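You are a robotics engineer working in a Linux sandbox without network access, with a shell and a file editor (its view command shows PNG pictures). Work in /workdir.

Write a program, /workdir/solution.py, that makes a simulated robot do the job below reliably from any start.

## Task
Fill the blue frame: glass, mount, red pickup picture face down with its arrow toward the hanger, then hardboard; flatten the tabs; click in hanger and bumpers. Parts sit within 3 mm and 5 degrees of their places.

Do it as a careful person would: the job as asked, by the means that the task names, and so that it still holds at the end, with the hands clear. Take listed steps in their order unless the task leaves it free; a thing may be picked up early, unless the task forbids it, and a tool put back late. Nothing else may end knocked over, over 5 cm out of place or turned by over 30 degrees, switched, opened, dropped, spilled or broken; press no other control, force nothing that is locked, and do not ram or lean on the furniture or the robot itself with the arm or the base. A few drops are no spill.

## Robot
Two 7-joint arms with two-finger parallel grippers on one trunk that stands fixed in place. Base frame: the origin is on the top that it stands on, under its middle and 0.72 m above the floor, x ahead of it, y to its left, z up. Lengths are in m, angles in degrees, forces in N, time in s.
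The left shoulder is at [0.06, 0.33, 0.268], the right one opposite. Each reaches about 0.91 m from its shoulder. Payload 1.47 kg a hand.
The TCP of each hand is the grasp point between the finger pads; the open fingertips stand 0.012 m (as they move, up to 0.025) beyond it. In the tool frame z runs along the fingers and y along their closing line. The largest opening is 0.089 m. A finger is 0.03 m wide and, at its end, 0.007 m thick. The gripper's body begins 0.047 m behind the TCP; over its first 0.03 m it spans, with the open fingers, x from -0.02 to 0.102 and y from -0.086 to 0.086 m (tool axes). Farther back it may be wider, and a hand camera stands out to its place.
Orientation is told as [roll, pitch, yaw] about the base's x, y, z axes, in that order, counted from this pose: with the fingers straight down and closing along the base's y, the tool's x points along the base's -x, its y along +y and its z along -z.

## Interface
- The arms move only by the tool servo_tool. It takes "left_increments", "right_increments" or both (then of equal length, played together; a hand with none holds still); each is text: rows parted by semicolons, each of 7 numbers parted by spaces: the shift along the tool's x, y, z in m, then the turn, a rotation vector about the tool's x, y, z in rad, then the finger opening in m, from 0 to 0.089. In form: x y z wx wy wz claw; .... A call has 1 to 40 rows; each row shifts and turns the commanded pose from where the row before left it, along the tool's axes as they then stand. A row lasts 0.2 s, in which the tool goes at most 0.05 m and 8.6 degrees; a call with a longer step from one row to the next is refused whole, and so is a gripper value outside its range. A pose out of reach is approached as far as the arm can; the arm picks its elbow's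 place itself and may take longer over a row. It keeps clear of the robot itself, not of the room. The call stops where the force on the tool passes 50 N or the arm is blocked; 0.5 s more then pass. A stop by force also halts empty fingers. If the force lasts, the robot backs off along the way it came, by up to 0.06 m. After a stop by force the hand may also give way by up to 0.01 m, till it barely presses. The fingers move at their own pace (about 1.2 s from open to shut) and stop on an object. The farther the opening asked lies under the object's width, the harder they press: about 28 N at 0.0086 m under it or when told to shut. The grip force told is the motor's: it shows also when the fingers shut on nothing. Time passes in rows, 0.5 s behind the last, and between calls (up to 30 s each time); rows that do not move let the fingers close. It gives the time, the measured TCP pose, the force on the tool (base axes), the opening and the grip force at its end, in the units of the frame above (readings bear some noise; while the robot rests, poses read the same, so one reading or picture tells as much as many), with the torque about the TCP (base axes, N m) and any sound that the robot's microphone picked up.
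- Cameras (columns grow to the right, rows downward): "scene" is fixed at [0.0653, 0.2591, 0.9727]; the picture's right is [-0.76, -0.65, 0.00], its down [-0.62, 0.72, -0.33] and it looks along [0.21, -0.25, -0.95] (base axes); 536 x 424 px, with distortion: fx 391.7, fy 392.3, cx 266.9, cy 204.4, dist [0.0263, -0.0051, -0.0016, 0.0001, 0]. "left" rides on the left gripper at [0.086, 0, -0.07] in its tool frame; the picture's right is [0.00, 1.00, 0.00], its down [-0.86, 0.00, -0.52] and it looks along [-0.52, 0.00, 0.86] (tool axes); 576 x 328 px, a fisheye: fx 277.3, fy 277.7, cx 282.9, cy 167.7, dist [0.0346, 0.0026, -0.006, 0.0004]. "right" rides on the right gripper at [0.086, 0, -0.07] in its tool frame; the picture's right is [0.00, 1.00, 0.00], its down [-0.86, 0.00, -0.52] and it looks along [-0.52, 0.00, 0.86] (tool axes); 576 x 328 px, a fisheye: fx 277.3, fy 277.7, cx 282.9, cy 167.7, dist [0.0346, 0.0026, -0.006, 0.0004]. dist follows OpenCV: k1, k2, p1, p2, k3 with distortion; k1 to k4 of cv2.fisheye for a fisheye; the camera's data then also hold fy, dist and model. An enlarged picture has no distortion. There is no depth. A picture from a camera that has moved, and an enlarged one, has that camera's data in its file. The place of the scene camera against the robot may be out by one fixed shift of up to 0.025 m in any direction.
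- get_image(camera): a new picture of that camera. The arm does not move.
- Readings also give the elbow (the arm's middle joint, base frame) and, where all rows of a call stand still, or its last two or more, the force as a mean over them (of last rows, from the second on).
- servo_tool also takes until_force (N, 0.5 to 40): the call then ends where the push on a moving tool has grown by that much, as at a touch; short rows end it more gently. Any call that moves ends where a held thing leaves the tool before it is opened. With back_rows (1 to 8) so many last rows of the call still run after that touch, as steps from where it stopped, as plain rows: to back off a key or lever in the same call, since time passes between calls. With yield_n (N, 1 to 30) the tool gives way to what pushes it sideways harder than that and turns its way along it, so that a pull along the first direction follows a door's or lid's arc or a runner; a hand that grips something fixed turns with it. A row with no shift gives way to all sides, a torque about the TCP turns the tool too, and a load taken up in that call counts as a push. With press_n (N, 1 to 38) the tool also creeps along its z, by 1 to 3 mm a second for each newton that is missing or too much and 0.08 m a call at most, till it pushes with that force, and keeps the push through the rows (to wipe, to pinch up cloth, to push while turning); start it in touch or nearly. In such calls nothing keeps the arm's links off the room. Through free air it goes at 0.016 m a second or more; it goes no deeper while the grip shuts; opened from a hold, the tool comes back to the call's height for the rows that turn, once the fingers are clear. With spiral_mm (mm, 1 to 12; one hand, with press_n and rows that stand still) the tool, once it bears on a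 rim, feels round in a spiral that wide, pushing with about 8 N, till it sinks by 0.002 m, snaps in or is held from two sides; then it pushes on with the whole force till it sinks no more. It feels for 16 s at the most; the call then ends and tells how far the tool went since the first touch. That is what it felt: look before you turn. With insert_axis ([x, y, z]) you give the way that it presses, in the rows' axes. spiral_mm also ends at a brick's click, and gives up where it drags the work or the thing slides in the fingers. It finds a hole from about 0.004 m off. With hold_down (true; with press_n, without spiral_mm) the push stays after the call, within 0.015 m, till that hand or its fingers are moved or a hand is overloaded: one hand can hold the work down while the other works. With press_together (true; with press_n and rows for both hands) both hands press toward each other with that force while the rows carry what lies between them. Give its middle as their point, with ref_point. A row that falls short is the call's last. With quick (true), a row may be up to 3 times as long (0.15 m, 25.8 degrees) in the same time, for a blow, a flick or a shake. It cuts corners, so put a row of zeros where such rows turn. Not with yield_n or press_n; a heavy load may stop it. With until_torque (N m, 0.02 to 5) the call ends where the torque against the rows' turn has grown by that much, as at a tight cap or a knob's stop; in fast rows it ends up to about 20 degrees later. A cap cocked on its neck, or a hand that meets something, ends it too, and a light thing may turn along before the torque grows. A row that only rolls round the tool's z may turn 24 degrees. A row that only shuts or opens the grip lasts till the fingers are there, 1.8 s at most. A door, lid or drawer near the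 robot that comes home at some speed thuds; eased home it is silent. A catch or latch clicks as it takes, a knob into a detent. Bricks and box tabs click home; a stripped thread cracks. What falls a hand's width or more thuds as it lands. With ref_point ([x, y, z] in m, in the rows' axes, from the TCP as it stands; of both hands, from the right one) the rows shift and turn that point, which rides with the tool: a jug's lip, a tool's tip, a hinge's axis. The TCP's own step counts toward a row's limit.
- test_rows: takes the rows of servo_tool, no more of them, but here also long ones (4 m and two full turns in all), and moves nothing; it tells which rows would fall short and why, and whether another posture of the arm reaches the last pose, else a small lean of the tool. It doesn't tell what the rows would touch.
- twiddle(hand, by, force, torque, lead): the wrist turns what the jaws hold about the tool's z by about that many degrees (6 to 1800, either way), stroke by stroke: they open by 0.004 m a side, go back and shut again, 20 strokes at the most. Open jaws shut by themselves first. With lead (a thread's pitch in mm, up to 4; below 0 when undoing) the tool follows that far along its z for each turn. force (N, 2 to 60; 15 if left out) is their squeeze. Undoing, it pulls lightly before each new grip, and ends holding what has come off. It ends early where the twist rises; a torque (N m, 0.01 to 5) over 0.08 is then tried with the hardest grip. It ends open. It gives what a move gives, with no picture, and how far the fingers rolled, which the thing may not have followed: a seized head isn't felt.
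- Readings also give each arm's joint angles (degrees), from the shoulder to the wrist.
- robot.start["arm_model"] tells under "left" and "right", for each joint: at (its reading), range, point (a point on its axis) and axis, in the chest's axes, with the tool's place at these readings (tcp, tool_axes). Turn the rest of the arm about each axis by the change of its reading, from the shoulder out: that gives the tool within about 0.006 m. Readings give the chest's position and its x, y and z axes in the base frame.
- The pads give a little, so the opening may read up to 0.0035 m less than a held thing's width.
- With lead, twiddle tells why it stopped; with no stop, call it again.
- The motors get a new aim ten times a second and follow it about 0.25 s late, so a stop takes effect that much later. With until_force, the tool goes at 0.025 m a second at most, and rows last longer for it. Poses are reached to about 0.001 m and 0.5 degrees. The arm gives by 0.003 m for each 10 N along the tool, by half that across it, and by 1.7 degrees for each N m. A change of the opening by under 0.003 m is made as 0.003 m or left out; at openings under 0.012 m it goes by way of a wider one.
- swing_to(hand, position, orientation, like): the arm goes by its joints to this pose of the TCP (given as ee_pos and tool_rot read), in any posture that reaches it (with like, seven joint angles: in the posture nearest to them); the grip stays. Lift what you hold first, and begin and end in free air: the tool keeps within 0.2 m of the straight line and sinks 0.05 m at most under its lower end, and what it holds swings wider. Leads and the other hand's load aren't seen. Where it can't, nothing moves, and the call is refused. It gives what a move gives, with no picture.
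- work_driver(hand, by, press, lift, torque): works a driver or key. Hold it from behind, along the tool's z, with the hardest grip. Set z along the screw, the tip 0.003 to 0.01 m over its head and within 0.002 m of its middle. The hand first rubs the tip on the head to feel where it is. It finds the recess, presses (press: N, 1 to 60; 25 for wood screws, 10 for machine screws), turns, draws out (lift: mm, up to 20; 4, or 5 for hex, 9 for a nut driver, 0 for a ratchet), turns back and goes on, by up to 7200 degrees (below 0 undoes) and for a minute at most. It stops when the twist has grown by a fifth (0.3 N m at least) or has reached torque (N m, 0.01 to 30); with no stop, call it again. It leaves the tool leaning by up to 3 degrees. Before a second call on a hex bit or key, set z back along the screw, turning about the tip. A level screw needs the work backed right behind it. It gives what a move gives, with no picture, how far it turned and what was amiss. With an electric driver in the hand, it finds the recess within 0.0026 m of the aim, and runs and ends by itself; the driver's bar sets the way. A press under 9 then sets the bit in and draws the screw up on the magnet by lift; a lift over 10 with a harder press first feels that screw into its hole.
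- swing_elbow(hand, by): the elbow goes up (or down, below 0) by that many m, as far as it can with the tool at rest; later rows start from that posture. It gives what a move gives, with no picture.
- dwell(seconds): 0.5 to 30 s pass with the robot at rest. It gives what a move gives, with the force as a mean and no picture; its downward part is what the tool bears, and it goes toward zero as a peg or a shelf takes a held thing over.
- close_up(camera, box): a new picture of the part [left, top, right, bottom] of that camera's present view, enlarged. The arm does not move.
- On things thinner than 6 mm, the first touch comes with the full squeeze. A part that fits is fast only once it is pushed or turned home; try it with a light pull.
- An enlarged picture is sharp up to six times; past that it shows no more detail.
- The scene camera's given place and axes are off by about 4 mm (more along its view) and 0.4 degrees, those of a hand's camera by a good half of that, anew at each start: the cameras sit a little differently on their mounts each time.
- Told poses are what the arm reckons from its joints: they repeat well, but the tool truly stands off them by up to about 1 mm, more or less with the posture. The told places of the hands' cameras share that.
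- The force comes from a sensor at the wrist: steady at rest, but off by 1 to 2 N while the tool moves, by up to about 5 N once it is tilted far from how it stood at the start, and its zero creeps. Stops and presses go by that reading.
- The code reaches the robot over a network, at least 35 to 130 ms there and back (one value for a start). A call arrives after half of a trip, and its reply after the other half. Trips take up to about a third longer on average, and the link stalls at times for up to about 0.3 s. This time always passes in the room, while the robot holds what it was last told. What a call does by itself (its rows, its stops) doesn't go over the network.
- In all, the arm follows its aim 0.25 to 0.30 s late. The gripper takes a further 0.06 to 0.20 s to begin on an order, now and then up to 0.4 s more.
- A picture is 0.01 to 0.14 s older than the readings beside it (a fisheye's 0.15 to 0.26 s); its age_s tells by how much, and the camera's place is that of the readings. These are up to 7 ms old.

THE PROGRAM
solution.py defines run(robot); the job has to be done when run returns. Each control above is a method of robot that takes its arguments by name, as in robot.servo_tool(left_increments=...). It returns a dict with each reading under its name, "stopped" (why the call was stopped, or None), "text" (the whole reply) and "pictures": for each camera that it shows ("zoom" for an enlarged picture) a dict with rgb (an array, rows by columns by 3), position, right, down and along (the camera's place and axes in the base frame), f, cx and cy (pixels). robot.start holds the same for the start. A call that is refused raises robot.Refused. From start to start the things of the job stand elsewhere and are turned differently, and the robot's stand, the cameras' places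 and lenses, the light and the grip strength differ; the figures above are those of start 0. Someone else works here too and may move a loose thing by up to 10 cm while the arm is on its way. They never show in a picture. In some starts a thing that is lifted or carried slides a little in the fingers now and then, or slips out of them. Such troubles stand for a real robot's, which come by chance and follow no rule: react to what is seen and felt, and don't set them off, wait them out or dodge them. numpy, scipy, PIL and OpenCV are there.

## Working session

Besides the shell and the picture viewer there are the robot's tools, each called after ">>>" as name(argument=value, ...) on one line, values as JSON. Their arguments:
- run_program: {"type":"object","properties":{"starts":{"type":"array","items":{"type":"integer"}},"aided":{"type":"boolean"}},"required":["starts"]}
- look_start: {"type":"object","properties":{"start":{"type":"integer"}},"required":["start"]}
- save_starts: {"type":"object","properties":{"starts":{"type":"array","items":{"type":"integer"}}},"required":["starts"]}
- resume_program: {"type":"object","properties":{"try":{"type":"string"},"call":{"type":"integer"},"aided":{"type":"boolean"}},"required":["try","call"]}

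Start 0 reads:
t: 0.0
left_ee_pos: [0.3562, 0.163, 0.329]
left_tool_rot: [0.0, 0.0, 0.0]
left_contact_force: [0.0, 0.0, 0.0]
left_ft_torque: [0.0, 0.0, 0.0]
left_grip_width: 0.0887
left_gripper_force: 0.0
left_joint angles: [61.7, -30.4, -24.5, 125.7, -12.2, 82.5, -138.1]
left_elbow: [0.0281, 0.4353, 0.545]
right_ee_pos: [0.3714, -0.1241, 0.3177]
right_tool_rot: [-0.1, 0.0, 0.0]
right_contact_force: [0.0, 0.0, 0.0]
right_ft_torque: [0.0, 0.0, 0.0]
right_grip_width: 0.0887
right_gripper_force: 0.0
right_joint angles: [63.3, -23.0, -24.5, 122.5, -9.5, 78.8, -137.6]
right_elbow: [0.048, -0.403, 0.5559]
chest position: [-0.0001, -0.0, 0.2679]
chest axes: [[1.0, 0.0004, 0.0], [-0.0004, 1.0, 0.0], [0.0, 0.0, 1.0]]
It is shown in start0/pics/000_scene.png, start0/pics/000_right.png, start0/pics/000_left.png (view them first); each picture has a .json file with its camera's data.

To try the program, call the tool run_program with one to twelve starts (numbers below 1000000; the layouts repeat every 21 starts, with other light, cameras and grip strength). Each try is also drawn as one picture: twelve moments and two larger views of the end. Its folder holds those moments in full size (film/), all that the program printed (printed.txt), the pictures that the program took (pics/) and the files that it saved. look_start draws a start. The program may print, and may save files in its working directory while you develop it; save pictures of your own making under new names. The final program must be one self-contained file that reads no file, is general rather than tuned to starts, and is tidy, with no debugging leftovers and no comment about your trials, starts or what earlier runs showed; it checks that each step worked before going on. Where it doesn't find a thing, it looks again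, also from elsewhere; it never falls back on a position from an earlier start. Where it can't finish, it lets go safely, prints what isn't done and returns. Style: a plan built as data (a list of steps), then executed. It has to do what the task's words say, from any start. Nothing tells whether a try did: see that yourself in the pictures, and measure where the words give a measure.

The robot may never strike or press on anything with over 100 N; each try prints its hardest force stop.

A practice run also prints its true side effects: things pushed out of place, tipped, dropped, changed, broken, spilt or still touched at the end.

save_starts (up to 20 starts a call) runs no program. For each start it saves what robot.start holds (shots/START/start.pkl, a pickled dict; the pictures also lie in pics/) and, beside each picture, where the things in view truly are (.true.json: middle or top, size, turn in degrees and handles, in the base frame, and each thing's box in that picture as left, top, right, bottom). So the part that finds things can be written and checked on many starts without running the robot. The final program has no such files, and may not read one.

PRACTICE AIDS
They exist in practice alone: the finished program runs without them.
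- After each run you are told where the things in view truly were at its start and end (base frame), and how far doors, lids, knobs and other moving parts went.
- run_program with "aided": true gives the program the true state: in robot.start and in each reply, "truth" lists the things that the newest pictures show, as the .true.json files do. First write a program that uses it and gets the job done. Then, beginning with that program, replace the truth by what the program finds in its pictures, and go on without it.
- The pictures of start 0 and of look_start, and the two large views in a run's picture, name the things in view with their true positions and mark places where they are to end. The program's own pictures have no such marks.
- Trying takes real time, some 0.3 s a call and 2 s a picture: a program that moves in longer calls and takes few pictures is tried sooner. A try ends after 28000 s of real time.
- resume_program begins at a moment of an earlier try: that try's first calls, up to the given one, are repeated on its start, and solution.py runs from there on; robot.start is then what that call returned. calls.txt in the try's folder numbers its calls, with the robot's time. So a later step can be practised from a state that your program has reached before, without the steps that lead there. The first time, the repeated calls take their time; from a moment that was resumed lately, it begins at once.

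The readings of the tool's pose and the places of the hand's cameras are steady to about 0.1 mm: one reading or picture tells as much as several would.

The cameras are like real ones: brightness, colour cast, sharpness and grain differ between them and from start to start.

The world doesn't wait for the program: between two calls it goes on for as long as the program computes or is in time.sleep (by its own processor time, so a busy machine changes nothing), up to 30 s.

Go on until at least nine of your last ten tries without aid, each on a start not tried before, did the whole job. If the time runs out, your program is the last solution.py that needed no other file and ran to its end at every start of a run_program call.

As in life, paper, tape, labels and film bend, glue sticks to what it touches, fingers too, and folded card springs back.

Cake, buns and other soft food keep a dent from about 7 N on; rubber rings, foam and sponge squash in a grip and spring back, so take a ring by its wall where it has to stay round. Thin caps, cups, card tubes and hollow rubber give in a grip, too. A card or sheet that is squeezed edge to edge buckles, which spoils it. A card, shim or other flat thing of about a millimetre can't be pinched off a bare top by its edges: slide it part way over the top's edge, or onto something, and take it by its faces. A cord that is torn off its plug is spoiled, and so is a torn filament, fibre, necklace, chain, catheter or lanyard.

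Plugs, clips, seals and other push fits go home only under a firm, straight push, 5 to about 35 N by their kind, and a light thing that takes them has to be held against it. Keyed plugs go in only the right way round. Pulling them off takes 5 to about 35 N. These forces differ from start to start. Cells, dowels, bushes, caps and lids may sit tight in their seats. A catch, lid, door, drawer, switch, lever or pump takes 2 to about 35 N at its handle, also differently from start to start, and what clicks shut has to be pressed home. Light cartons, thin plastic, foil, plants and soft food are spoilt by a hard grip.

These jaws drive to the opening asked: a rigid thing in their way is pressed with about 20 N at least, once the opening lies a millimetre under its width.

```bash
cd /workdir; ls -laR . | head -50; cat start0/pics/*.json; nproc; free -g; python3 -c "import cv2, numpy, scipy; print(cv2.__version__, numpy.__version__, scipy.__version__)"
```

```text
.:
total 16
drwxr-xr-x  4 agent agent 4096 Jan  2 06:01 .
drwxr-xr-x 22 root  root  4096 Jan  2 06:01 ..
drwxr-xr-x  2 agent agent 4096 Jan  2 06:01 pics
drwxr-xr-x  3 agent agent 4096 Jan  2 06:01 start0

./pics:
total 8
drwxr-xr-x 2 agent agent 4096 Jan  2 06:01 .
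drwxr-xr-x 4 agent agent 4096 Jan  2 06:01 ..

./start0:
total 12
drwxr-xr-x 3 agent agent 4096 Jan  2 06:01 .
drwxr-xr-x 4 agent agent 4096 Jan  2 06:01 ..
drwxr-xr-x 2 agent agent 4096 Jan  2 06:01 pics

./start0/pics:
total 944
drwxr-xr-x 2 agent agent   4096 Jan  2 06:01 .
drwxr-xr-x 3 agent agent   4096 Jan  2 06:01 ..
-rw-r--r-- 1 agent agent    266 Jan  1  1970 000_left.json
-rw-r--r-- 1 agent agent 287227 Jan  1  1970 000_left.png
-rw-r--r-- 1 agent agent    271 Jan  1  1970 000_right.json
-rw-r--r-- 1 agent agent 273708 Jan  1  1970 000_right.png
-rw-r--r-- 1 agent agent    277 Jan  1  1970 000_scene.json
-rw-r--r-- 1 agent agent 379142 Jan  1  1970 000_scene.png
{"position": [0.271, 0.1619, 0.4], "right": [-0.0018, 1.0, -0.0007], "down": [0.8554, 0.002, 0.5181], "along": [0.5181, 0.0003, -0.8554], "f": 277.3, "cx": 282.9, "cy": 167.7, "fy": 277.7, "dist": [0.0346, 0.0026, -0.006, 0.0004], "model": "fisheye", "age_s": 0.203}{"position": [0.2853, -0.1235, 0.3875], "right": [-0.0019, 1.0, -0.0019], "down": [0.8553, 0.0026, 0.518], "along": [0.518, -0.0006, -0.8553], "f": 277.3, "cx": 282.9, "cy": 167.7, "fy": 277.7, "dist": [0.0346, 0.0026, -0.006, 0.0004], "model": "fisheye", "age_s": 0.251}{"position": [0.0653, 0.2591, 0.9727], "right": [-0.7594, -0.6506, 0.0], "down": [-0.6151, 0.718, -0.3258], "along": [0.2119, -0.2474, -0.9454], "f": 391.7, "cx": 266.9, "cy": 204.4, "fy": 392.3, "dist": [0.0263, -0.0051, -0.0016, 0.0001, 0], "model": "radial", "age_s": 0.081}2
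               total        used        free      shared  buff/cache   available
Mem:               3           0           3           0           0           3
Swap:              0           0           0
4.12.0 2.3.5 1.16.1
```

View /workdir/start0/pics/000_scene.png

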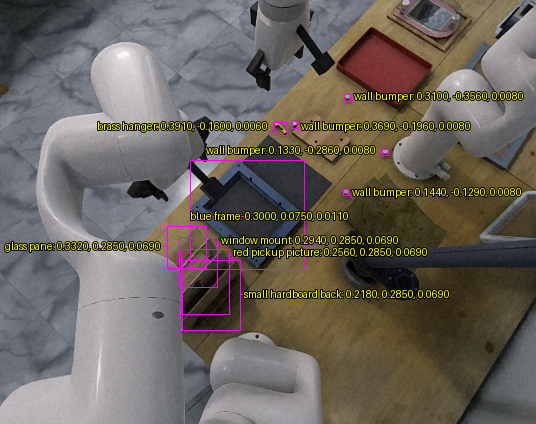

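View /workdir/start0/pics/000_right.png

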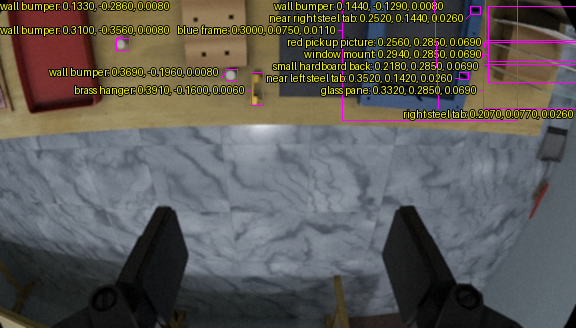

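View /workdir/start0/pics/000_left.png

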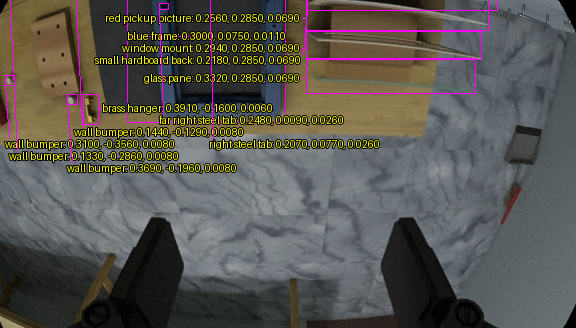

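>>> save_starts(starts=[0,1,2,3,4,5,6,7,8,9,10,11,12,13,14,15,16,17,18,19])

```text
shots/0: start.pkl, pics/000_scene.true.json, pics/000_right.true.json, pics/000_left.true.json
shots/1: start.pkl, pics/000_scene.true.json, pics/000_right.true.json, pics/000_left.true.json
shots/2: start.pkl, pics/000_scene.true.json, pics/000_right.true.json, pics/000_left.true.json
shots/3: start.pkl, pics/000_scene.true.json, pics/000_right.true.json, pics/000_left.true.json
shots/4: start.pkl, pics/000_scene.true.json, pics/000_right.true.json, pics/000_left.true.json
shots/5: start.pkl, pics/000_scene.true.json, pics/000_right.true.json, pics/000_left.true.json
shots/6: start.pkl, pics/000_scene.true.json, pics/000_right.true.json, pics/000_left.true.json
shots/7: start.pkl, pics/000_scene.true.json, pics/000_right.true.json, pics/000_left.true.json
shots/8: start.pkl, pics/000_scene.true.json, pics/000_right.true.json, pics/000_left.true.json
shots/9: start.pkl, pics/000_scene.true.json, pics/000_right.true.json, pics/000_left.true.json
shots/10: start.pkl, pics/000_scene.true.json, pics/000_right.true.json, pics/000_left.true.json
shots/11: start.pkl, pics/000_scene.true.json, pics/000_right.true.json, pics/000_left.true.json
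shots/12: start.pkl, pics/000_scene.true.json, pics/000_right.true.json, pics/000_left.true.json
shots/13: start.pkl, pics/000_scene.true.json, pics/000_right.true.json, pics/000_left.true.json
shots/14: start.pkl, pics/000_scene.true.json, pics/000_right.true.json, pics/000_left.true.json
shots/15: start.pkl, pics/000_scene.true.json, pics/000_right.true.json, pics/000_left.true.json
shots/16: start.pkl, pics/000_scene.true.json, pics/000_right.true.json, pics/000_left.true.json
shots/17: start.pkl, pics/000_scene.true.json, pics/000_right.true.json, pics/000_left.true.json
shots/18: start.pkl, pics/000_scene.true.json, pics/000_right.true.json, pics/000_left.true.json
shots/19: start.pkl, pics/000_scene.true.json, pics/000_right.true.json, pics/000_left.true.json
```

>>> look_start(start=1)

```text
t: 0.0
left_ee_pos: [0.4276, 0.1768, 0.2484]
left_tool_rot: [0.0, 0.0, 0.0]
left_contact_force: [0.0, 0.0, 0.0]
left_ft_torque: [0.0, 0.0, 0.0]
left_grip_width: 0.0889
left_gripper_force: 0.1
left_joint angles: [38.6, -14.8, -14.6, 128.5, -4.1, 65.9, -153.9]
left_elbow: [0.048, 0.357, 0.5639]
right_ee_pos: [0.3631, -0.1464, 0.3255]
right_tool_rot: [0.0, 0.0, 0.0]
right_contact_force: [0.0, 0.0, 0.0]
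right_ft_torque: [0.0, 0.0, 0.0]
right_grip_width: 0.0889
right_gripper_force: 0.1
right_joint angles: [61.2, -27.0, -23.6, 124.2, -10.6, 81.0, -138.4]
right_elbow: [0.0352, -0.419, 0.5509]
chest position: [0.0001, 0.0001, 0.268]
chest axes: [[1.0, 0.0004, 0.0], [-0.0004, 1.0, 0.0], [0.0, 0.0, 1.0]]
pictures: runs/002_start1/pics/000_scene.png, runs/002_start1/pics/000_right.png, runs/002_start1/pics/000_left.png
```

```bash
cd /workdir; ls shots/0 shots/0/pics; cat shots/0/pics/000_scene.true.json; echo; cat shots/0/pics/000_left.true.json; echo; python3 -c "
import pickle
d=pickle.load(open('shots/0/start.pkl','rb'))
for k,v in d.items():
    if k=='pictures':
        for c,p in v.items(): print(c,{a:(b if a!='rgb' else b.shape) for a,b in p.items()})
    else: print(k,v)
"
```

```text
shots/0:
pics
start.pkl

shots/0/pics:
000_left.json
000_left.png
000_left.true.json
000_right.json
000_right.png
000_right.true.json
000_scene.json
000_scene.png
000_scene.true.json
{"time_s": 0.0, "things": [{"name": "blue frame", "centre": [0.3, 0.075, 0.011], "size": [0.226, 0.176, 0.018], "yaw": 179.0, "tilt": 0, "foot_top_z": [0.002, 0.02], "box": [190, 160, 304, 269]}, {"name": "glass pane", "centre": [0.332, 0.285, 0.069], "size": [0.18, 0.13, 0.002], "yaw": 90.0, "tilt": 90, "foot_top_z": [0.004, 0.134], "box": [167, 226, 206, 268]}, {"name": "window mount", "centre": [0.294, 0.285, 0.069], "size": [0.18, 0.13, 0.002], "yaw": 90.0, "tilt": 90, "foot_top_z": [0.004, 0.134], "box": [179, 237, 217, 287]}, {"name": "red pickup picture", "centre": [0.256, 0.285, 0.069], "size": [0.18, 0.13, 0.001], "yaw": 90.0, "tilt": 90, "foot_top_z": [0.004, 0.134], "box": [181, 249, 229, 314]}, {"name": "small hardboard back", "centre": [0.218, 0.285, 0.069], "size": [0.18, 0.13, 0.003], "yaw":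 90.0, "tilt": 90, "foot_top_z": [0.004, 0.134], "box": [182, 260, 240, 330]}, {"name": "wall bumper", "centre": [0.144, -0.129, 0.008], "size": [0.014, 0.014, 0.015], "yaw": -71.0, "tilt": 0, "foot_top_z": [0.0, 0.015], "box": [343, 189, 348, 195]}, {"name": "wall bumper", "centre": [0.31, -0.356, 0.008], "size": [0.014, 0.014, 0.015], "yaw": 170.0, "tilt": 0, "foot_top_z": [0.0, 0.015], "box": [344, 94, 350, 101]}, {"name": "wall bumper", "centre": [0.133, -0.286, 0.008], "size": [0.014, 0.014, 0.015], "yaw": 4.0, "tilt": 0, "foot_top_z": [0.0, 0.015], "box": [382, 149, 388, 155]}, {"name": "wall bumper", "centre": [0.369, -0.196, 0.008], "size": [0.014, 0.014, 0.015], "yaw": 125.0, "tilt": 0, "foot_top_z": [0.0, 0.015], "box": [292, 121, 297, 128]}, {"name": "brass hanger", "centre": [0.391, -0.16, 0.006], "size": [0.044, 0.012, 0.015], "yaw": -6.0, "tilt": 90, "foot_top_z": [0.0, 0.012], "box": [274, 122, 287, 135]}, {"name": "near left steel tab", "centre": [0.352, 0.142, 0.026], "handles": [[0.352, 0.143, 0.032]], "moves": "turns", "axis": [-1.0, 0.02, 0.0], "pivot": [0.352, 0.14, 0.019], "now": 100.0, "shut_open": [0.0, 100.0]}, {"name": "near right steel tab", "centre": [0.252, 0.144, 0.026], "handles": [[0.252, 0.145, 0.032]], "moves": "turns", "axis": [-1.0, 0.02, 0.0], "pivot": [0.252, 0.143, 0.019], "now": 100.0, "shut_open": [0.0, 100.0]}, {"name": "far right steel tab", "centre": [0.248, 0.009, 0.026], "handles": [[0.248, 0.007, 0.032]], "moves": "turns", "axis": [1.0, -0.02, 0.0], "pivot": [0.248, 0.01, 0.019], "now": 100.0, "shut_open": [0.0, 100.0]}, {"name": "right steel tab", "centre": [0.207, 0.077, 0.026], "handles": [[0.206, 0.077, 0.032]], "moves": "turns", "axis": [-0.02, -1.0, 0.0], "pivot": [0.208, 0.077, 0.019], "now": 100.0, "shut_open": [0.0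, 100.0]}]}
{"time_s": 0.0, "things": [{"name": "blue frame", "centre": [0.3, 0.075, 0.011], "size": [0.226, 0.176, 0.018], "yaw": 179.0, "tilt": 0, "foot_top_z": [0.002, 0.02], "box": [127, -51, 285, 122]}, {"name": "glass pane", "centre": [0.332, 0.285, 0.069], "size": [0.18, 0.13, 0.002], "yaw": 90.0, "tilt": 90, "foot_top_z": [0.004, 0.134], "box": [306, 58, 475, 93]}, {"name": "window mount", "centre": [0.294, 0.285, 0.069], "size": [0.18, 0.13, 0.002], "yaw": 90.0, "tilt": 90, "foot_top_z": [0.004, 0.134], "box": [306, 31, 481, 59]}, {"name": "red pickup picture", "centre": [0.256, 0.285, 0.069], "size": [0.18, 0.13, 0.001], "yaw": 90.0, "tilt": 90, "foot_top_z": [0.004, 0.134], "box": [306, -3, 488, 30]}, {"name": "small hardboard back", "centre": [0.218, 0.285, 0.069], "size": [0.18, 0.13, 0.003], "yaw": 90.0, "tilt": 90, "foot_top_z": [0.004, 0.134], "box": [307, -45, 497, 10]}, {"name": "wall bumper", "centre": [0.144, -0.129, 0.008], "size": [0.014, 0.014, 0.015], "yaw": -71.0, "tilt": 0, "foot_top_z": [0.0, 0.015], "box": [74, -52, 91, -36]}, {"name": "wall bumper", "centre": [0.31, -0.356, 0.008], "size": [0.014, 0.014, 0.015], "yaw": 170.0, "tilt": 0, "foot_top_z": [0.0, 0.015], "box": [5, 75, 14, 85]}, {"name": "wall bumper", "centre": [0.133, -0.286, 0.008], "size": [0.014, 0.014, 0.015], "yaw": 4.0, "tilt": 0, "foot_top_z": [0.0, 0.015], "box": [9, -30, 25, -12]}, {"name": "wall bumper", "centre": [0.369, -0.196, 0.008], "size": [0.014, 0.014, 0.015], "yaw": 125.0, "tilt": 0, "foot_top_z": [0.0, 0.015], "box": [67, 94, 77, 104]}, {"name": "brass hanger", "centre": [0.391, -0.16, 0.006], "size": [0.044, 0.012, 0.015], "yaw": -6.0, "tilt": 90, "foot_top_z": [0.0, 0.012], "box": [83, 94, 98, 124]}, {"name": "near left steel tab", "centre": [0.352, 0.142, 0.026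], "handles": [[0.352, 0.143, 0.032]], "moves": "turns", "axis": [-1.0, 0.02, 0.0], "pivot": [0.352, 0.14, 0.019], "now": 100.0, "shut_open": [0.0, 100.0]}, {"name": "near right steel tab", "centre": [0.252, 0.144, 0.026], "handles": [[0.252, 0.145, 0.032]], "moves": "turns", "axis": [-1.0, 0.02, 0.0], "pivot": [0.252, 0.143, 0.019], "now": 100.0, "shut_open": [0.0, 100.0]}, {"name": "far right steel tab", "centre": [0.248, 0.009, 0.026], "handles": [[0.248, 0.007, 0.032]], "moves": "turns", "axis": [1.0, -0.02, 0.0], "pivot": [0.248, 0.01, 0.019], "now": 100.0, "shut_open": [0.0, 100.0], "box": [159, 3, 168, 9]}, {"name": "right steel tab", "centre": [0.207, 0.077, 0.026], "handles": [[0.206, 0.077, 0.032]], "moves": "turns", "axis": [-0.02, -1.0, 0.0], "pivot": [0.208, 0.077, 0.019], "now": 100.0, "shut_open": [0.0, 100.0], "box": [209, -34, 218, -29]}]}
stopped None
text t: 0.0
left_ee_pos: [0.3562, 0.163, 0.329]
left_tool_rot: [0.0, 0.0, 0.0]
left_contact_force: [0.0, 0.0, 0.0]
left_ft_torque: [0.0, 0.0, 0.0]
left_grip_width: 0.0887
left_gripper_force: 0.0
left_joint angles: [61.7, -30.4, -24.5, 125.7, -12.2, 82.5, -138.1]
left_elbow: [0.0281, 0.4353, 0.545]
right_ee_pos: [0.3714, -0.1241, 0.3177]
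right_tool_rot: [-0.1, 0.0, 0.0]
right_contact_force: [0.0, 0.0, 0.0]
right_ft_torque: [0.0, 0.0, 0.0]
right_grip_width: 0.0887
right_gripper_force: 0.0
right_joint angles: [63.3, -23.0, -24.5, 122.5, -9.5, 78.8, -137.6]
right_elbow: [0.048, -0.403, 0.5559]
chest position: [-0.0001, -0.0, 0.2679]
chest axes: [[1.0, 0.0004, 0.0], [-0.0004, 1.0, 0.0], [0.0, 0.0, 1.0]]
t 0.0
left_ee_pos [0.3562, 0.163, 0.329]
left_tool_rot [0.0, 0.0, 0.0]
left_contact_force [0.0, 0.0, 0.0]
left_ft_torque [0.0, 0.0, 0.0]
left_grip_width 0.0887
left_gripper_force 0.0
left_joint angles [61.7, -30.4, -24.5, 125.7, -12.2, 82.5, -138.1]
left_elbow [0.0281, 0.4353, 0.545]
right_ee_pos [0.3714, -0.1241, 0.3177]
right_tool_rot [-0.1, 0.0, 0.0]
right_contact_force [0.0, 0.0, 0.0]
right_ft_torque [0.0, 0.0, 0.0]
right_grip_width 0.0887
right_gripper_force 0.0
right_joint angles [63.3, -23.0, -24.5, 122.5, -9.5, 78.8, -137.6]
right_elbow [0.048, -0.403, 0.5559]
chest position [-0.0001, -0.0, 0.2679]
chest axes [[1.0, 0.0004, 0.0], [-0.0004, 1.0, 0.0], [0.0, 0.0, 1.0]]
scene {'position': array([0.0653, 0.2591, 0.9727]), 'right': array([-0.7594, -0.6506,  0.    ]), 'down': array([-0.6151,  0.718 , -0.3258]), 'along': array([ 0.2119, -0.2474, -0.9454]), 'f': 391.7, 'cx': 266.9, 'cy': 204.4, 'fy': 392.3, 'dist': array([ 0.0263, -0.0051, -0.0016,  0.0001,  0.    ]), 'model': 'radial', 'age_s': 0.081, 'rgb': (424, 536, 3)}
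right {'position': array([ 0.2853, -0.1235,  0.3875]), 'right': array([-0.0019,  1.    , -0.0019]), 'down': array([0.8553, 0.0026, 0.518 ]), 'along': array([ 5.180e-01, -6.000e-04, -8.553e-01]), 'f': 277.3, 'cx': 282.9, 'cy': 167.7, 'fy': 277.7, 'dist': array([ 0.0346,  0.0026, -0.006 ,  0.0004]), 'model': 'fisheye', 'age_s': 0.251, 'rgb': (328, 576, 3)}
left {'position': array([0.271 , 0.1619, 0.4   ]), 'right': array([-1.8e-03,  1.0e+00, -7.0e-04]), 'down': array([0.8554, 0.002 , 0.5181]), 'along': array([ 5.181e-01,  3.000e-04, -8.554e-01]), 'f': 277.3, 'cx': 282.9, 'cy': 167.7, 'fy': 277.7, 'dist': array([ 0.0346,  0.0026, -0.006 ,  0.0004]), 'model': 'fisheye', 'age_s': 0.203, 'rgb': (328, 576, 3)}
arm_model {'left': {'at': [61.67, -30.41, -24.45, 125.7, -12.21, 82.55, -138.11], 'range': [[-175.0, 175.0], [-116.0, 118.0], [-175.0, 175.0], [-3.0, 181.0], [-175.0, 175.0], [-95.0, 178.0], [-175.0, 175.0]], 'point': [[0.06, 0.33, 0.0], [0.06, 0.33, 0.0], [-0.0104, 0.4605, 0.2527], [0.0283, 0.4346, 0.2769], [0.2995, 0.2136, 0.3078], [0.2995, 0.2136, 0.3078], [0.3562, 0.1629, 0.2109]], 'axis': [[0.0, 0.0, -1.0], [0.8802, 0.4745, 0.0], [0.2402, -0.4455, -0.8625], [0.6319, 0.7462, -0.2095], [-0.7386, 0.6617, 0.1291], [0.6673, 0.7448, 0.0002], [-0.0005, 0.0002, 1.0]], 'slides': [False, False, False, False, False, False, False], 'tcp': [0.3562, 0.1628, 0.0611], 'tool_axes': [[-1.0, -0.0005, -0.0005], [-0.0005, 1.0, -0.0002], [0.0005, -0.0002, -1.0]]}, 'right': {'at': [63.31, -22.95, -24.49, 122.5, -9.52, 78.78, -137.59], 'range': [[-175.0, 175.0], [-116.0, 118.0], [-175.0, 175.0], [-3.0, 181.0], [-175.0, 175.0], [-95.0, 178.0], [-175.0, 175.0]], 'point': [[0.06, -0.33, 0.0], [0.06, -0.33, 0.0], [0.0087, -0.4321, 0.2698], [0.0479, -0.4025, 0.2885], [0.3154, -0.1753, 0.2965], [0.3154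, -0.1753, 0.2965], [0.3715, -0.1241, 0.1994]], 'axis': [[0.0, 0.0, 1.0], [-0.8935, 0.4491, 0.0], [-0.1751, -0.3484, 0.9208], [-0.6417, 0.7497, 0.1616], [0.7238, 0.6617, -0.1954], [-0.6748, 0.738, -0.0006], [-0.0002, -0.001, -1.0]], 'slides': [False, False, False, False, False, False, False], 'tcp': [0.3715, -0.1242, 0.0496], 'tool_axes': [[-1.0, -0.0005, 0.0002], [-0.0005, 1.0, -0.001], [-0.0002, -0.001, -1.0]]}}
```

View /workdir/runs/002_start1/pics/000_scene.png

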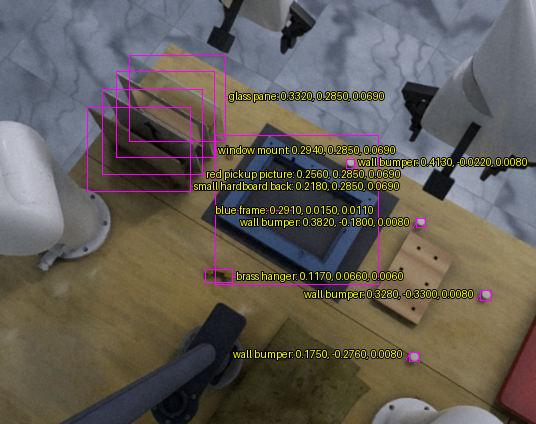

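```bash
cd /workdir; mkdir -p w; cat > w/mont.py <<'E'
import pickle, numpy as np, json, cv2
from PIL import Image
ims=[]
for s in range(20):
    d=pickle.load(open(f'shots/{s}/start.pkl','rb'))
    p=d['pictures']['scene']
    print('START',s,p['rgb'].shape,np.round(p['position'],3),np.round(p['along'],2),p['f'],p.get('model'), d['pictures']['left']['rgb'].shape, d['pictures']['left']['f'], d['left_ee_pos'], d['right_ee_pos'], d['chest position'], d['chest axes'][0])
    th={}
    for c in ['scene','left','right']:
        for t in json.load(open(f'shots/{s}/pics/000_{c}.true.json'))['things']:
            th[(t['name'],tuple(t['centre']))]=t
    for k,t in sorted(th.items()):
        if 'tab' in t['name']: continue
        print('   ',t['name'],t['centre'],t.get('size'),t.get('yaw'),t.get('tilt'))
    im=p['rgb'].copy()
    cv2.putText(im,str(s),(5,25),0,0.9,(255,255,0),2)
    ims.append(im)
for k in range(4):
    g=ims[k*6:k*6+6]
    while len(g)<6: g.append(np.zeros_like(ims[0]))
    Image.fromarray(np.vstack([np.hstack(g[:3]),np.hstack(g[3:])])).save(f'w/m{k}.png')
E
python3 w/mont.py
```

```text
START 0 (424, 536, 3) [0.065 0.259 0.973] [ 0.21 -0.25 -0.95] 391.7 radial (328, 576, 3) 277.3 [0.3562, 0.163, 0.329] [0.3714, -0.1241, 0.3177] [-0.0001, -0.0, 0.2679] [1.0, 0.0004, 0.0]
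    blue frame [0.3, 0.075, 0.011] [0.226, 0.176, 0.018] 179.0 0
    brass hanger [0.391, -0.16, 0.006] [0.044, 0.012, 0.015] -6.0 90
    glass pane [0.332, 0.285, 0.069] [0.18, 0.13, 0.002] 90.0 90
    red pickup picture [0.256, 0.285, 0.069] [0.18, 0.13, 0.001] 90.0 90
    small hardboard back [0.218, 0.285, 0.069] [0.18, 0.13, 0.003] 90.0 90
    wall bumper [0.133, -0.286, 0.008] [0.014, 0.014, 0.015] 4.0 0
    wall bumper [0.144, -0.129, 0.008] [0.014, 0.014, 0.015] -71.0 0
    wall bumper [0.31, -0.356, 0.008] [0.014, 0.014, 0.015] 170.0 0
    wall bumper [0.369, -0.196, 0.008] [0.014, 0.014, 0.015] 125.0 0
    window mount [0.294, 0.285, 0.069] [0.18, 0.13, 0.002] 90.0 90
START 1 (424, 536, 3) [ 0.002 -0.106  1.005] [ 0.27  0.17 -0.95] 579.7 radial (328, 576, 3) 277.3 [0.4276, 0.1768, 0.2484] [0.3631, -0.1464, 0.3255] [0.0001, 0.0001, 0.268] [1.0, 0.0004, 0.0]
    blue frame [0.291, 0.015, 0.011] [0.226, 0.176, 0.018] 90.0 0
    brass hanger [0.117, 0.066, 0.006] [0.044, 0.012, 0.015] 112.0 90
    glass pane [0.332, 0.285, 0.069] [0.18, 0.13, 0.002] 90.0 90
    red pickup picture [0.256, 0.285, 0.069] [0.18, 0.13, 0.001] 90.0 90
    small hardboard back [0.218, 0.285, 0.069] [0.18, 0.13, 0.003] 90.0 90
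    wall bumper [0.175, -0.276, 0.008] [0.014, 0.014, 0.015] 2.0 0
    wall bumper [0.328, -0.33, 0.008] [0.014, 0.014, 0.015] -95.0 0
    wall bumper [0.382, -0.18, 0.008] [0.014, 0.014, 0.015] -19.0 0
    wall bumper [0.413, -0.022, 0.008] [0.014, 0.014, 0.015] -126.0 0
    window mount [0.294, 0.285, 0.069] [0.18, 0.13, 0.002] 90.0 90
START 2 (424, 536, 3) [0.141 0.101 1.012] [ 0.11 -0.05 -0.99] 579.7 radial (328, 576, 3) 277.3 [0.4266, 0.1789, 0.2783] [0.3703, -0.1281, 0.3436] [0.0001, -0.0001, 0.268] [1.0, 0.0004, 0.0]
    blue frame [0.262, 0.029, 0.011] [0.226, 0.176, 0.018] 111.0 0
    brass hanger [0.252, -0.34, 0.006] [0.044, 0.012, 0.015] -45.0 90
    glass pane [0.332, 0.285, 0.069] [0.18, 0.13, 0.002] 90.0 90
    red pickup picture [0.256, 0.285, 0.069] [0.18, 0.13, 0.001] 90.0 90
    small hardboard back [0.218, 0.285, 0.069] [0.18, 0.13, 0.003] 90.0 90
    wall bumper [0.361, -0.306, 0.008] [0.014, 0.014, 0.015] 119.0 0
    wall bumper [0.384, -0.212, 0.008] [0.014, 0.014, 0.015] 21.0 0
    wall bumper [0.42, -0.19, 0.008] [0.014, 0.014, 0.015] 145.0 0
    wall bumper [0.433, -0.1, 0.008] [0.014, 0.014, 0.015] 128.0 0
    window mount [0.294, 0.285, 0.069] [0.18, 0.13, 0.002] 90.0 90
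START 3 (424, 536, 3) [0.11  0.022 1.   ] [ 0.11  0.02 -0.99] 579.7 radial (328, 576, 3) 277.3 [0.3576, 0.1599, 0.3498] [0.3683, -0.1329, 0.3365] [0.0, 0.0, 0.2679] [1.0, 0.0004, 0.0]
    blue frame [0.295, 0.01, 0.011] [0.226, 0.176, 0.018] 90.0 0
    brass hanger [0.127, -0.254, 0.006] [0.044, 0.012, 0.015] 106.0 90
    glass pane [0.332, 0.285, 0.069] [0.18, 0.13, 0.002] 90.0 90
    red pickup picture [0.256, 0.285, 0.069] [0.18, 0.13, 0.001] 90.0 90
    small hardboard back [0.218, 0.285, 0.069] [0.18, 0.13, 0.003] 90.0 90
    wall bumper [0.18, 0.037, 0.008] [0.014, 0.014, 0.015] -172.0 0
    wall bumper [0.292, -0.309, 0.008] [0.014, 0.014, 0.015] -168.0 0
    wall bumper [0.379, -0.148, 0.008] [0.014, 0.014, 0.015] -78.0 0
    wall bumper [0.424, -0.144, 0.008] [0.014, 0.014, 0.015] -40.0 0
    window mount [0.294, 0.285, 0.069] [0.18, 0.13, 0.002] 90.0 90
START 4 (424, 536, 3) [0.105 0.035 1.011] [ 0.01  0.01 -1.  ] 579.7 radial (328, 576, 3) 277.3 [0.3505, 0.1746, 0.3254] [0.4336, -0.1622, 0.2622] [0.0002, 0.0, 0.268] [1.0, 0.0004, 0.0]
    blue frame [0.295, 0.01, 0.011] [0.226, 0.176, 0.018] 90.0 0
    brass hanger [0.178, -0.151, 0.006] [0.044, 0.012, 0.015] 9.0 90
    glass pane [0.332, 0.285, 0.069] [0.18, 0.13, 0.002] 90.0 90
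    red pickup picture [0.256, 0.285, 0.069] [0.18, 0.13, 0.001] 90.0 90
    scrap tray [0.29, -0.5, 0.013] [0.17, 0.215, 0.026] 90.0 0
    small hardboard back [0.218, 0.285, 0.069] [0.18, 0.13, 0.003] 90.0 90
    wall bumper [0.146, -0.228, 0.008] [0.014, 0.014, 0.015] 132.0 0
    wall bumper [0.187, -0.254, 0.008] [0.014, 0.014, 0.015] 74.0 0
    wall bumper [0.194, -0.208, 0.008] [0.014, 0.014, 0.015] -108.0 0
    wall bumper [0.389, -0.174, 0.008] [0.014, 0.014, 0.015] -91.0 0
    window mount [0.294, 0.285, 0.069] [0.18, 0.13, 0.002] 90.0 90
START 5 (424, 536, 3) [-0.044  0.001  0.979] [ 0.31  0.   -0.95] 524.4 radial (328, 576, 3) 277.3 [0.4148, 0.2051, 0.2956] [0.3805, -0.0929, 0.343] [0.0002, 0.0002, 0.268] [1.0, 0.0004, 0.0]
    blue frame [0.265, 0.025, 0.011] [0.226, 0.176, 0.018] -179.0 0
    brass hanger [0.255, -0.325, 0.006] [0.044, 0.012, 0.015] -58.0 90
    glass pane [0.332, 0.285, 0.069] [0.18, 0.13, 0.002] 90.0 90
    red pickup picture [0.256, 0.285, 0.069] [0.18, 0.13, 0.001] 90.0 90
    small hardboard back [0.218, 0.285, 0.069] [0.18, 0.13, 0.003] 90.0 90
    wall bumper [0.306, -0.314, 0.008] [0.014, 0.014, 0.015] 97.0 0
    wall bumper [0.389, -0.173, 0.008] [0.014, 0.014, 0.015] -114.0 0
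    wall bumper [0.417, 0.054, 0.008] [0.014, 0.014, 0.015] -155.0 0
    wall bumper [0.42, -0.028, 0.008] [0.014, 0.014, 0.015] -13.0 0
    window mount [0.294, 0.285, 0.069] [0.18, 0.13, 0.002] 90.0 90
START 6 (424, 536, 3) [-0.045  0.131  1.034] [ 0.23 -0.05 -0.97] 579.7 radial (328, 576, 3) 277.3 [0.4637, 0.4425, 0.2622] [0.3881, -0.0501, 0.2867] [0.0, 0.0, 0.2679] [1.0, 0.0004, 0.0]
    blue frame [0.295, 0.01, 0.011] [0.226, 0.176, 0.018] 90.0 0
    brass hanger [0.131, 0.0, 0.006] [0.044, 0.012, 0.015] -109.0 90
    glass pane [0.332, 0.285, 0.069] [0.18, 0.13, 0.002] 90.0 90
    red pickup picture [0.256, 0.285, 0.069] [0.18, 0.13, 0.001] 90.0 90
    small hardboard back [0.218, 0.285, 0.069] [0.18, 0.13, 0.003] 90.0 90
    wall bumper [0.157, -0.104, 0.008] [0.014, 0.014, 0.015] 4.0 0
    wall bumper [0.166, -0.153, 0.008] [0.014, 0.014, 0.015] -147.0 0
    wall bumper [0.336, -0.334, 0.008] [0.014, 0.014, 0.015] 132.0 0
    wall bumper [0.433, -0.024, 0.008] [0.014, 0.014, 0.015] 64.0 0
    window mount [0.294, 0.285, 0.069] [0.18, 0.13, 0.002] 90.0 90
START 7 (424, 536, 3) [-0.101 -0.055  1.004] [ 0.43  0.12 -0.89] 545.9 radial (328, 576, 3) 277.3 [0.4265, 0.4383, 0.3418] [0.4594, -0.0554, 0.2697] [-0.0001, -0.0001, 0.2679] [1.0, 0.0004, 0.0]
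    blue frame [0.253, 0.031, 0.011] [0.226, 0.176, 0.018] 92.0 0
    brass hanger [0.372, -0.303, 0.006] [0.044, 0.012, 0.015] -53.0 90
    glass pane [0.332, 0.285, 0.069] [0.18, 0.13, 0.002] 90.0 90
    red pickup picture [0.256, 0.285, 0.069] [0.18, 0.13, 0.001] 90.0 90
    small hardboard back [0.218, 0.285, 0.069] [0.18, 0.13, 0.003] 90.0 90
    wall bumper [0.388, -0.196, 0.008] [0.014, 0.014, 0.015] 74.0 0
    wall bumper [0.388, 0.003, 0.01] [0.014, 0.014, 0.015] -68.0 0
    wall bumper [0.422, 0.025, 0.008] [0.014, 0.014, 0.015] -17.0 0
    wall bumper [0.435, 0.18, 0.008] [0.014, 0.014, 0.015] 107.0 0
    window mount [0.294, 0.285, 0.069] [0.18, 0.13, 0.002] 90.0 90
START 8 (424, 536, 3) [0.12  0.145 1.016] [ 0.12 -0.12 -0.98] 398.4 radial (328, 576, 3) 277.3 [0.3683, 0.1332, 0.3516] [0.3674, -0.1358, 0.3451] [-0.0, 0.0001, 0.2681] [1.0, 0.0004, 0.0]
    blue frame [0.257, 0.042, 0.011] [0.226, 0.176, 0.018] 108.0 0
    brass hanger [0.169, -0.224, 0.006] [0.044, 0.012, 0.015] -127.0 90
    glass pane [0.332, 0.285, 0.069] [0.18, 0.13, 0.002] 90.0 90
    red pickup picture [0.256, 0.285, 0.069] [0.18, 0.13, 0.001] 90.0 90
    small hardboard back [0.218, 0.285, 0.069] [0.18, 0.13, 0.003] 90.0 90
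    wall bumper [0.28, -0.369, 0.008] [0.014, 0.014, 0.015] -67.0 0
    wall bumper [0.356, -0.145, 0.008] [0.014, 0.014, 0.015] -139.0 180
    wall bumper [0.396, -0.19, 0.008] [0.014, 0.014, 0.015] 101.0 0
    wall bumper [0.399, -0.232, 0.008] [0.014, 0.014, 0.015] -173.0 0
    window mount [0.294, 0.285, 0.069] [0.18, 0.13, 0.002] 90.0 90
START 9 (424, 536, 3) [-0.002 -0.041  0.973] [ 0.28  0.07 -0.96] 508.8 radial (328, 576, 3) 277.3 [0.3607, 0.2898, 0.3427] [0.3858, -0.0683, 0.3351] [-0.0, 0.0, 0.268] [1.0, 0.0, 0.0]
    blue frame [0.323, 0.05, 0.011] [0.226, 0.176, 0.018] -88.0 0
    brass hanger [0.395, -0.177, 0.006] [0.044, 0.012, 0.015] -116.0 90
    glass pane [0.332, 0.285, 0.069] [0.18, 0.13, 0.002] 90.0 90
    red pickup picture [0.256, 0.285, 0.069] [0.18, 0.13, 0.001] 90.0 90
    small hardboard back [0.218, 0.285, 0.069] [0.18, 0.13, 0.003] 90.0 90
    wall bumper [0.155, -0.057, 0.008] [0.014, 0.014, 0.015] 102.0 0
    wall bumper [0.231, -0.098, 0.01] [0.014, 0.014, 0.015] -132.0 0
    wall bumper [0.282, -0.293, 0.008] [0.014, 0.014, 0.015] 58.0 0
    wall bumper [0.396, -0.228, 0.008] [0.014, 0.014, 0.015] 28.0 0
    window mount [0.294, 0.285, 0.069] [0.18, 0.13, 0.002] 90.0 90
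START 10 (424, 536, 3) [-0.165  0.131  0.985] [ 0.43 -0.07 -0.9 ] 579.7 radial (328, 576, 3) 277.3 [0.4276, 0.3208, 0.2927] [0.3839, -0.0742, 0.3417] [0.0001, 0.0002, 0.2681] [1.0, 0.0004, 0.0]
    blue frame [0.296, 0.061, 0.011] [0.226, 0.176, 0.018] 168.0 0
    brass hanger [0.151, -0.242, 0.006] [0.044, 0.012, 0.015] 82.0 90
    glass pane [0.332, 0.285, 0.069] [0.18, 0.13, 0.002] 90.0 90
    red pickup picture [0.256, 0.285, 0.069] [0.18, 0.13, 0.001] 90.0 90
    small hardboard back [0.218, 0.285, 0.069] [0.18, 0.13, 0.003] 90.0 90
    wall bumper [0.147, -0.102, 0.008] [0.014, 0.014, 0.015] 44.0 0
    wall bumper [0.155, -0.144, 0.008] [0.014, 0.014, 0.015] -110.0 0
    wall bumper [0.376, -0.327, 0.008] [0.014, 0.014, 0.015] 97.0 0
    wall bumper [0.421, -0.176, 0.008] [0.014, 0.014, 0.015] 139.0 0
    window mount [0.294, 0.285, 0.069] [0.18, 0.13, 0.002] 90.0 90
START 11 (424, 536, 3) [0.04  0.047 1.061] [ 0.15 -0.01 -0.99] 579.7 radial (328, 576, 3) 277.3 [0.4579, 0.4486, 0.2682] [0.3883, -0.0503, 0.299] [0.0, 0.0001, 0.2679] [1.0, 0.0004, 0.0]
    blue frame [0.333, -0.037, 0.011] [0.226, 0.176, 0.018] -89.0 1
    brass hanger [0.255, -0.25, 0.016] [0.044, 0.012, 0.015] 139.0 0
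    glass pane [0.332, 0.285, 0.069] [0.18, 0.13, 0.002] 90.0 90
    red pickup picture [0.256, 0.285, 0.069] [0.18, 0.13, 0.001] 90.0 90
    small hardboard back [0.218, 0.285, 0.069] [0.18, 0.13, 0.003] 90.0 90
    wall bumper [0.209, 0.09, 0.01] [0.014, 0.014, 0.015] 50.0 0
    wall bumper [0.215, -0.082, 0.01] [0.014, 0.014, 0.015] -76.0 0
    wall bumper [0.35, -0.323, 0.008] [0.014, 0.014, 0.015] 151.0 0
    wall bumper [0.42, -0.268, 0.008] [0.014, 0.014, 0.015] 75.0 0
    window mount [0.294, 0.285, 0.069] [0.18, 0.13, 0.002] 90.0 90
START 12 (424, 536, 3) [ 0.044 -0.094  0.993] [ 0.21  0.21 -0.95] 561.2 radial (328, 576, 3) 277.3 [0.4014, 0.23, 0.2891] [0.3838, -0.0776, 0.3447] [0.0002, -0.0002, 0.268] [1.0, 0.0004, 0.0]
    blue frame [0.295, 0.083, 0.011] [0.226, 0.176, 0.018] 0.0 0
    brass hanger [0.372, -0.173, 0.006] [0.044, 0.012, 0.015] 149.0 90
    glass pane [0.332, 0.285, 0.069] [0.18, 0.13, 0.002] 90.0 90
    red pickup picture [0.256, 0.285, 0.069] [0.18, 0.13, 0.001] 90.0 90
    small hardboard back [0.218, 0.285, 0.069] [0.18, 0.13, 0.003] 90.0 90
    wall bumper [0.13, 0.026, 0.008] [0.014, 0.014, 0.015] -102.0 0
    wall bumper [0.14, -0.012, 0.008] [0.014, 0.014, 0.015] 52.0 0
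    wall bumper [0.192, -0.217, 0.008] [0.014, 0.014, 0.015] 1.0 0
    wall bumper [0.308, -0.325, 0.008] [0.014, 0.014, 0.015] 93.0 0
    window mount [0.294, 0.285, 0.069] [0.18, 0.13, 0.002] 90.0 90
START 13 (424, 536, 3) [0.328 0.017 1.014] [-0.13 -0.04 -0.99] 513.7 radial (328, 576, 3) 277.3 [0.4376, 0.1501, 0.299] [0.4027, -0.2275, 0.3168] [0.0001, 0.0, 0.2681] [1.0, 0.0004, 0.0]
    blue frame [0.287, 0.002, 0.011] [0.226, 0.176, 0.018] 136.0 0
    brass hanger [0.39, -0.266, 0.006] [0.044, 0.012, 0.015] -179.0 90
    glass pane [0.332, 0.285, 0.069] [0.18, 0.13, 0.002] 90.0 90
    red pickup picture [0.256, 0.285, 0.069] [0.18, 0.13, 0.001] 90.0 90
    small hardboard back [0.218, 0.285, 0.069] [0.18, 0.13, 0.003] 90.0 90
    wall bumper [0.229, -0.322, 0.008] [0.014, 0.014, 0.015] -172.0 0
    wall bumper [0.266, -0.328, 0.008] [0.014, 0.014, 0.015] -168.0 0
    wall bumper [0.378, -0.303, 0.008] [0.014, 0.014, 0.015] 126.0 0
    wall bumper [0.399, -0.201, 0.008] [0.014, 0.014, 0.015] -52.0 0
    window mount [0.294, 0.285, 0.069] [0.18, 0.13, 0.002] 90.0 90
START 14 (424, 536, 3) [ 0.151 -0.023  1.02 ] [ 0.05  0.02 -1.  ] 486.1 radial (328, 576, 3) 277.3 [0.4124, 0.2097, 0.2694] [0.4301, -0.1717, 0.2547] [-0.0001, -0.0001, 0.268] [1.0, 0.0004, 0.0]
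    blue frame [0.229, 0.003, 0.011] [0.226, 0.176, 0.018] 96.0 0
    brass hanger [0.39, -0.173, 0.006] [0.044, 0.012, 0.015] 73.0 90
    glass pane [0.332, 0.285, 0.069] [0.18, 0.13, 0.002] 90.0 90
    red pickup picture [0.256, 0.285, 0.069] [0.18, 0.13, 0.001] 90.0 90
    scrap tray [0.29, -0.5, 0.013] [0.17, 0.215, 0.026] 90.0 0
    small hardboard back [0.218, 0.285, 0.069] [0.18, 0.13, 0.003] 90.0 90
    wall bumper [0.147, -0.204, 0.008] [0.014, 0.014, 0.015] -91.0 0
    wall bumper [0.238, -0.314, 0.008] [0.014, 0.014, 0.015] -70.0 0
    wall bumper [0.322, -0.144, 0.008] [0.014, 0.014, 0.015] 71.0 0
    wall bumper [0.37, -0.3, 0.008] [0.014, 0.014, 0.015] -80.0 0
    window mount [0.294, 0.285, 0.069] [0.18, 0.13, 0.002] 90.0 90
START 15 (424, 536, 3) [-0.043  0.062  1.045] [ 0.25  0.03 -0.97] 448.6 radial (328, 576, 3) 277.3 [0.5001, 0.4166, 0.2438] [0.4614, -0.0305, 0.3257] [-0.0001, -0.0002, 0.268] [1.0, 0.0, 0.0]
    blue frame [0.317, -0.013, 0.011] [0.226, 0.176, 0.018] -80.0 0
    brass hanger [0.395, -0.189, 0.006] [0.044, 0.012, 0.015] -116.0 90
    glass pane [0.332, 0.285, 0.069] [0.18, 0.13, 0.002] 90.0 90
    red pickup picture [0.256, 0.285, 0.069] [0.18, 0.13, 0.001] 90.0 90
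    small hardboard back [0.218, 0.285, 0.069] [0.18, 0.13, 0.003] 90.0 90
    wall bumper [0.116, -0.016, 0.008] [0.014, 0.014, 0.015] -143.0 0
    wall bumper [0.134, -0.058, 0.008] [0.014, 0.014, 0.015] 18.0 0
    wall bumper [0.183, -0.102, 0.008] [0.014, 0.014, 0.015] 99.0 0
    wall bumper [0.349, -0.271, 0.008] [0.014, 0.014, 0.015] 133.0 0
    window mount [0.294, 0.285, 0.069] [0.18, 0.13, 0.002] 90.0 90
START 16 (424, 536, 3) [ 0.013 -0.174  0.971] [ 0.18  0.31 -0.93] 479.9 radial (328, 576, 3) 277.3 [0.4022, 0.2284, 0.3125] [0.3803, -0.0916, 0.3352] [0.0, -0.0001, 0.2681] [1.0, 0.0004, 0.0]
    blue frame [0.295, 0.01, 0.011] [0.226, 0.176, 0.018] 90.0 0
    brass hanger [0.421, 0.003, 0.006] [0.044, 0.012, 0.015] -104.0 90
    glass pane [0.332, 0.285, 0.069] [0.18, 0.13, 0.002] 90.0 90
    red pickup picture [0.256, 0.285, 0.069] [0.18, 0.13, 0.001] 90.0 90
    small hardboard back [0.218, 0.285, 0.069] [0.18, 0.13, 0.003] 90.0 90
    wall bumper [0.214, -0.203, 0.008] [0.014, 0.014, 0.015] 68.0 0
    wall bumper [0.222, -0.266, 0.008] [0.014, 0.014, 0.015] 142.0 0
    wall bumper [0.385, -0.16, 0.008] [0.014, 0.014, 0.015] -167.0 180
    wall bumper [0.396, 0.181, 0.008] [0.014, 0.014, 0.015] 170.0 0
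    window mount [0.294, 0.285, 0.069] [0.18, 0.13, 0.002] 90.0 90
START 17 (424, 536, 3) [ 0.105 -0.004  1.018] [ 0.03  0.02 -1.  ] 548.7 radial (328, 576, 3) 277.3 [0.3747, 0.2721, 0.341] [0.4625, -0.0013, 0.3508] [0.0001, -0.0001, 0.2679] [1.0, 0.0, 0.0]
    blue frame [0.295, 0.01, 0.011] [0.226, 0.176, 0.018] 90.0 0
    brass hanger [0.12, -0.044, 0.006] [0.044, 0.012, 0.015] -173.0 90
    glass pane [0.332, 0.285, 0.069] [0.18, 0.13, 0.002] 90.0 90
    red pickup picture [0.256, 0.285, 0.069] [0.18, 0.13, 0.001] 90.0 90
    small hardboard back [0.218, 0.285, 0.069] [0.18, 0.13, 0.003] 90.0 90
    wall bumper [0.081, 0.001, 0.008] [0.014, 0.014, 0.015] 94.0 0
    wall bumper [0.189, -0.156, 0.008] [0.014, 0.014, 0.015] 7.0 0
    wall bumper [0.213, -0.376, 0.008] [0.014, 0.014, 0.015] 101.0 0
    wall bumper [0.268, -0.354, 0.008] [0.014, 0.014, 0.015] 39.0 0
    window mount [0.294, 0.285, 0.069] [0.18, 0.13, 0.002] 90.0 90
START 18 (424, 536, 3) [0.127 0.136 0.993] [ 0.21 -0.08 -0.98] 579.7 radial (328, 576, 3) 277.3 [0.3848, 0.3747, 0.3166] [0.4918, 0.0144, 0.2767] [0.0, -0.0001, 0.2681] [1.0, 0.0, 0.0]
    blue frame [0.289, 0.059, 0.011] [0.226, 0.176, 0.018] -91.0 0
    brass hanger [0.405, -0.191, 0.006] [0.044, 0.012, 0.015] -179.0 90
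    glass pane [0.332, 0.285, 0.069] [0.18, 0.13, 0.002] 90.0 90
    red pickup picture [0.256, 0.285, 0.069] [0.18, 0.13, 0.001] 90.0 90
    small hardboard back [0.218, 0.285, 0.069] [0.18, 0.13, 0.003] 90.0 90
    wall bumper [0.095, 0.0, 0.008] [0.014, 0.014, 0.015] 28.0 0
    wall bumper [0.13, -0.142, 0.008] [0.014, 0.014, 0.015] 79.0 0
    wall bumper [0.299, -0.304, 0.008] [0.014, 0.014, 0.015] -19.0 0
    wall bumper [0.434, -0.079, 0.008] [0.014, 0.014, 0.015] 81.0 0
    window mount [0.294, 0.285, 0.069] [0.18, 0.13, 0.002] 90.0 90
START 19 (424, 536, 3) [0.145 0.151 1.007] [ 0.14 -0.13 -0.98] 412.3 radial (328, 576, 3) 277.3 [0.425, 0.185, 0.3095] [0.3716, -0.121, 0.339] [0.0001, 0.0002, 0.268] [1.0, 0.0004, 0.0]
    blue frame [0.26, 0.056, 0.011] [0.226, 0.176, 0.018] 3.0 0
    brass hanger [0.206, -0.301, 0.006] [0.044, 0.012, 0.015] 19.0 90
    glass pane [0.332, 0.285, 0.069] [0.18, 0.13, 0.002] 90.0 90
    red pickup picture [0.256, 0.285, 0.069] [0.18, 0.13, 0.001] 90.0 90
    small hardboard back [0.218, 0.285, 0.069] [0.18, 0.13, 0.003] 90.0 90
    wall bumper [0.287, -0.337, 0.008] [0.014, 0.014, 0.015] 87.0 0
    wall bumper [0.297, -0.141, 0.008] [0.014, 0.014, 0.015] 12.0 0
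    wall bumper [0.412, -0.279, 0.008] [0.014, 0.014, 0.015] 132.0 0
    wall bumper [0.413, -0.155, 0.008] [0.014, 0.014, 0.015] -22.0 0
    window mount [0.294, 0.285, 0.069] [0.18, 0.13, 0.002] 90.0 90
```

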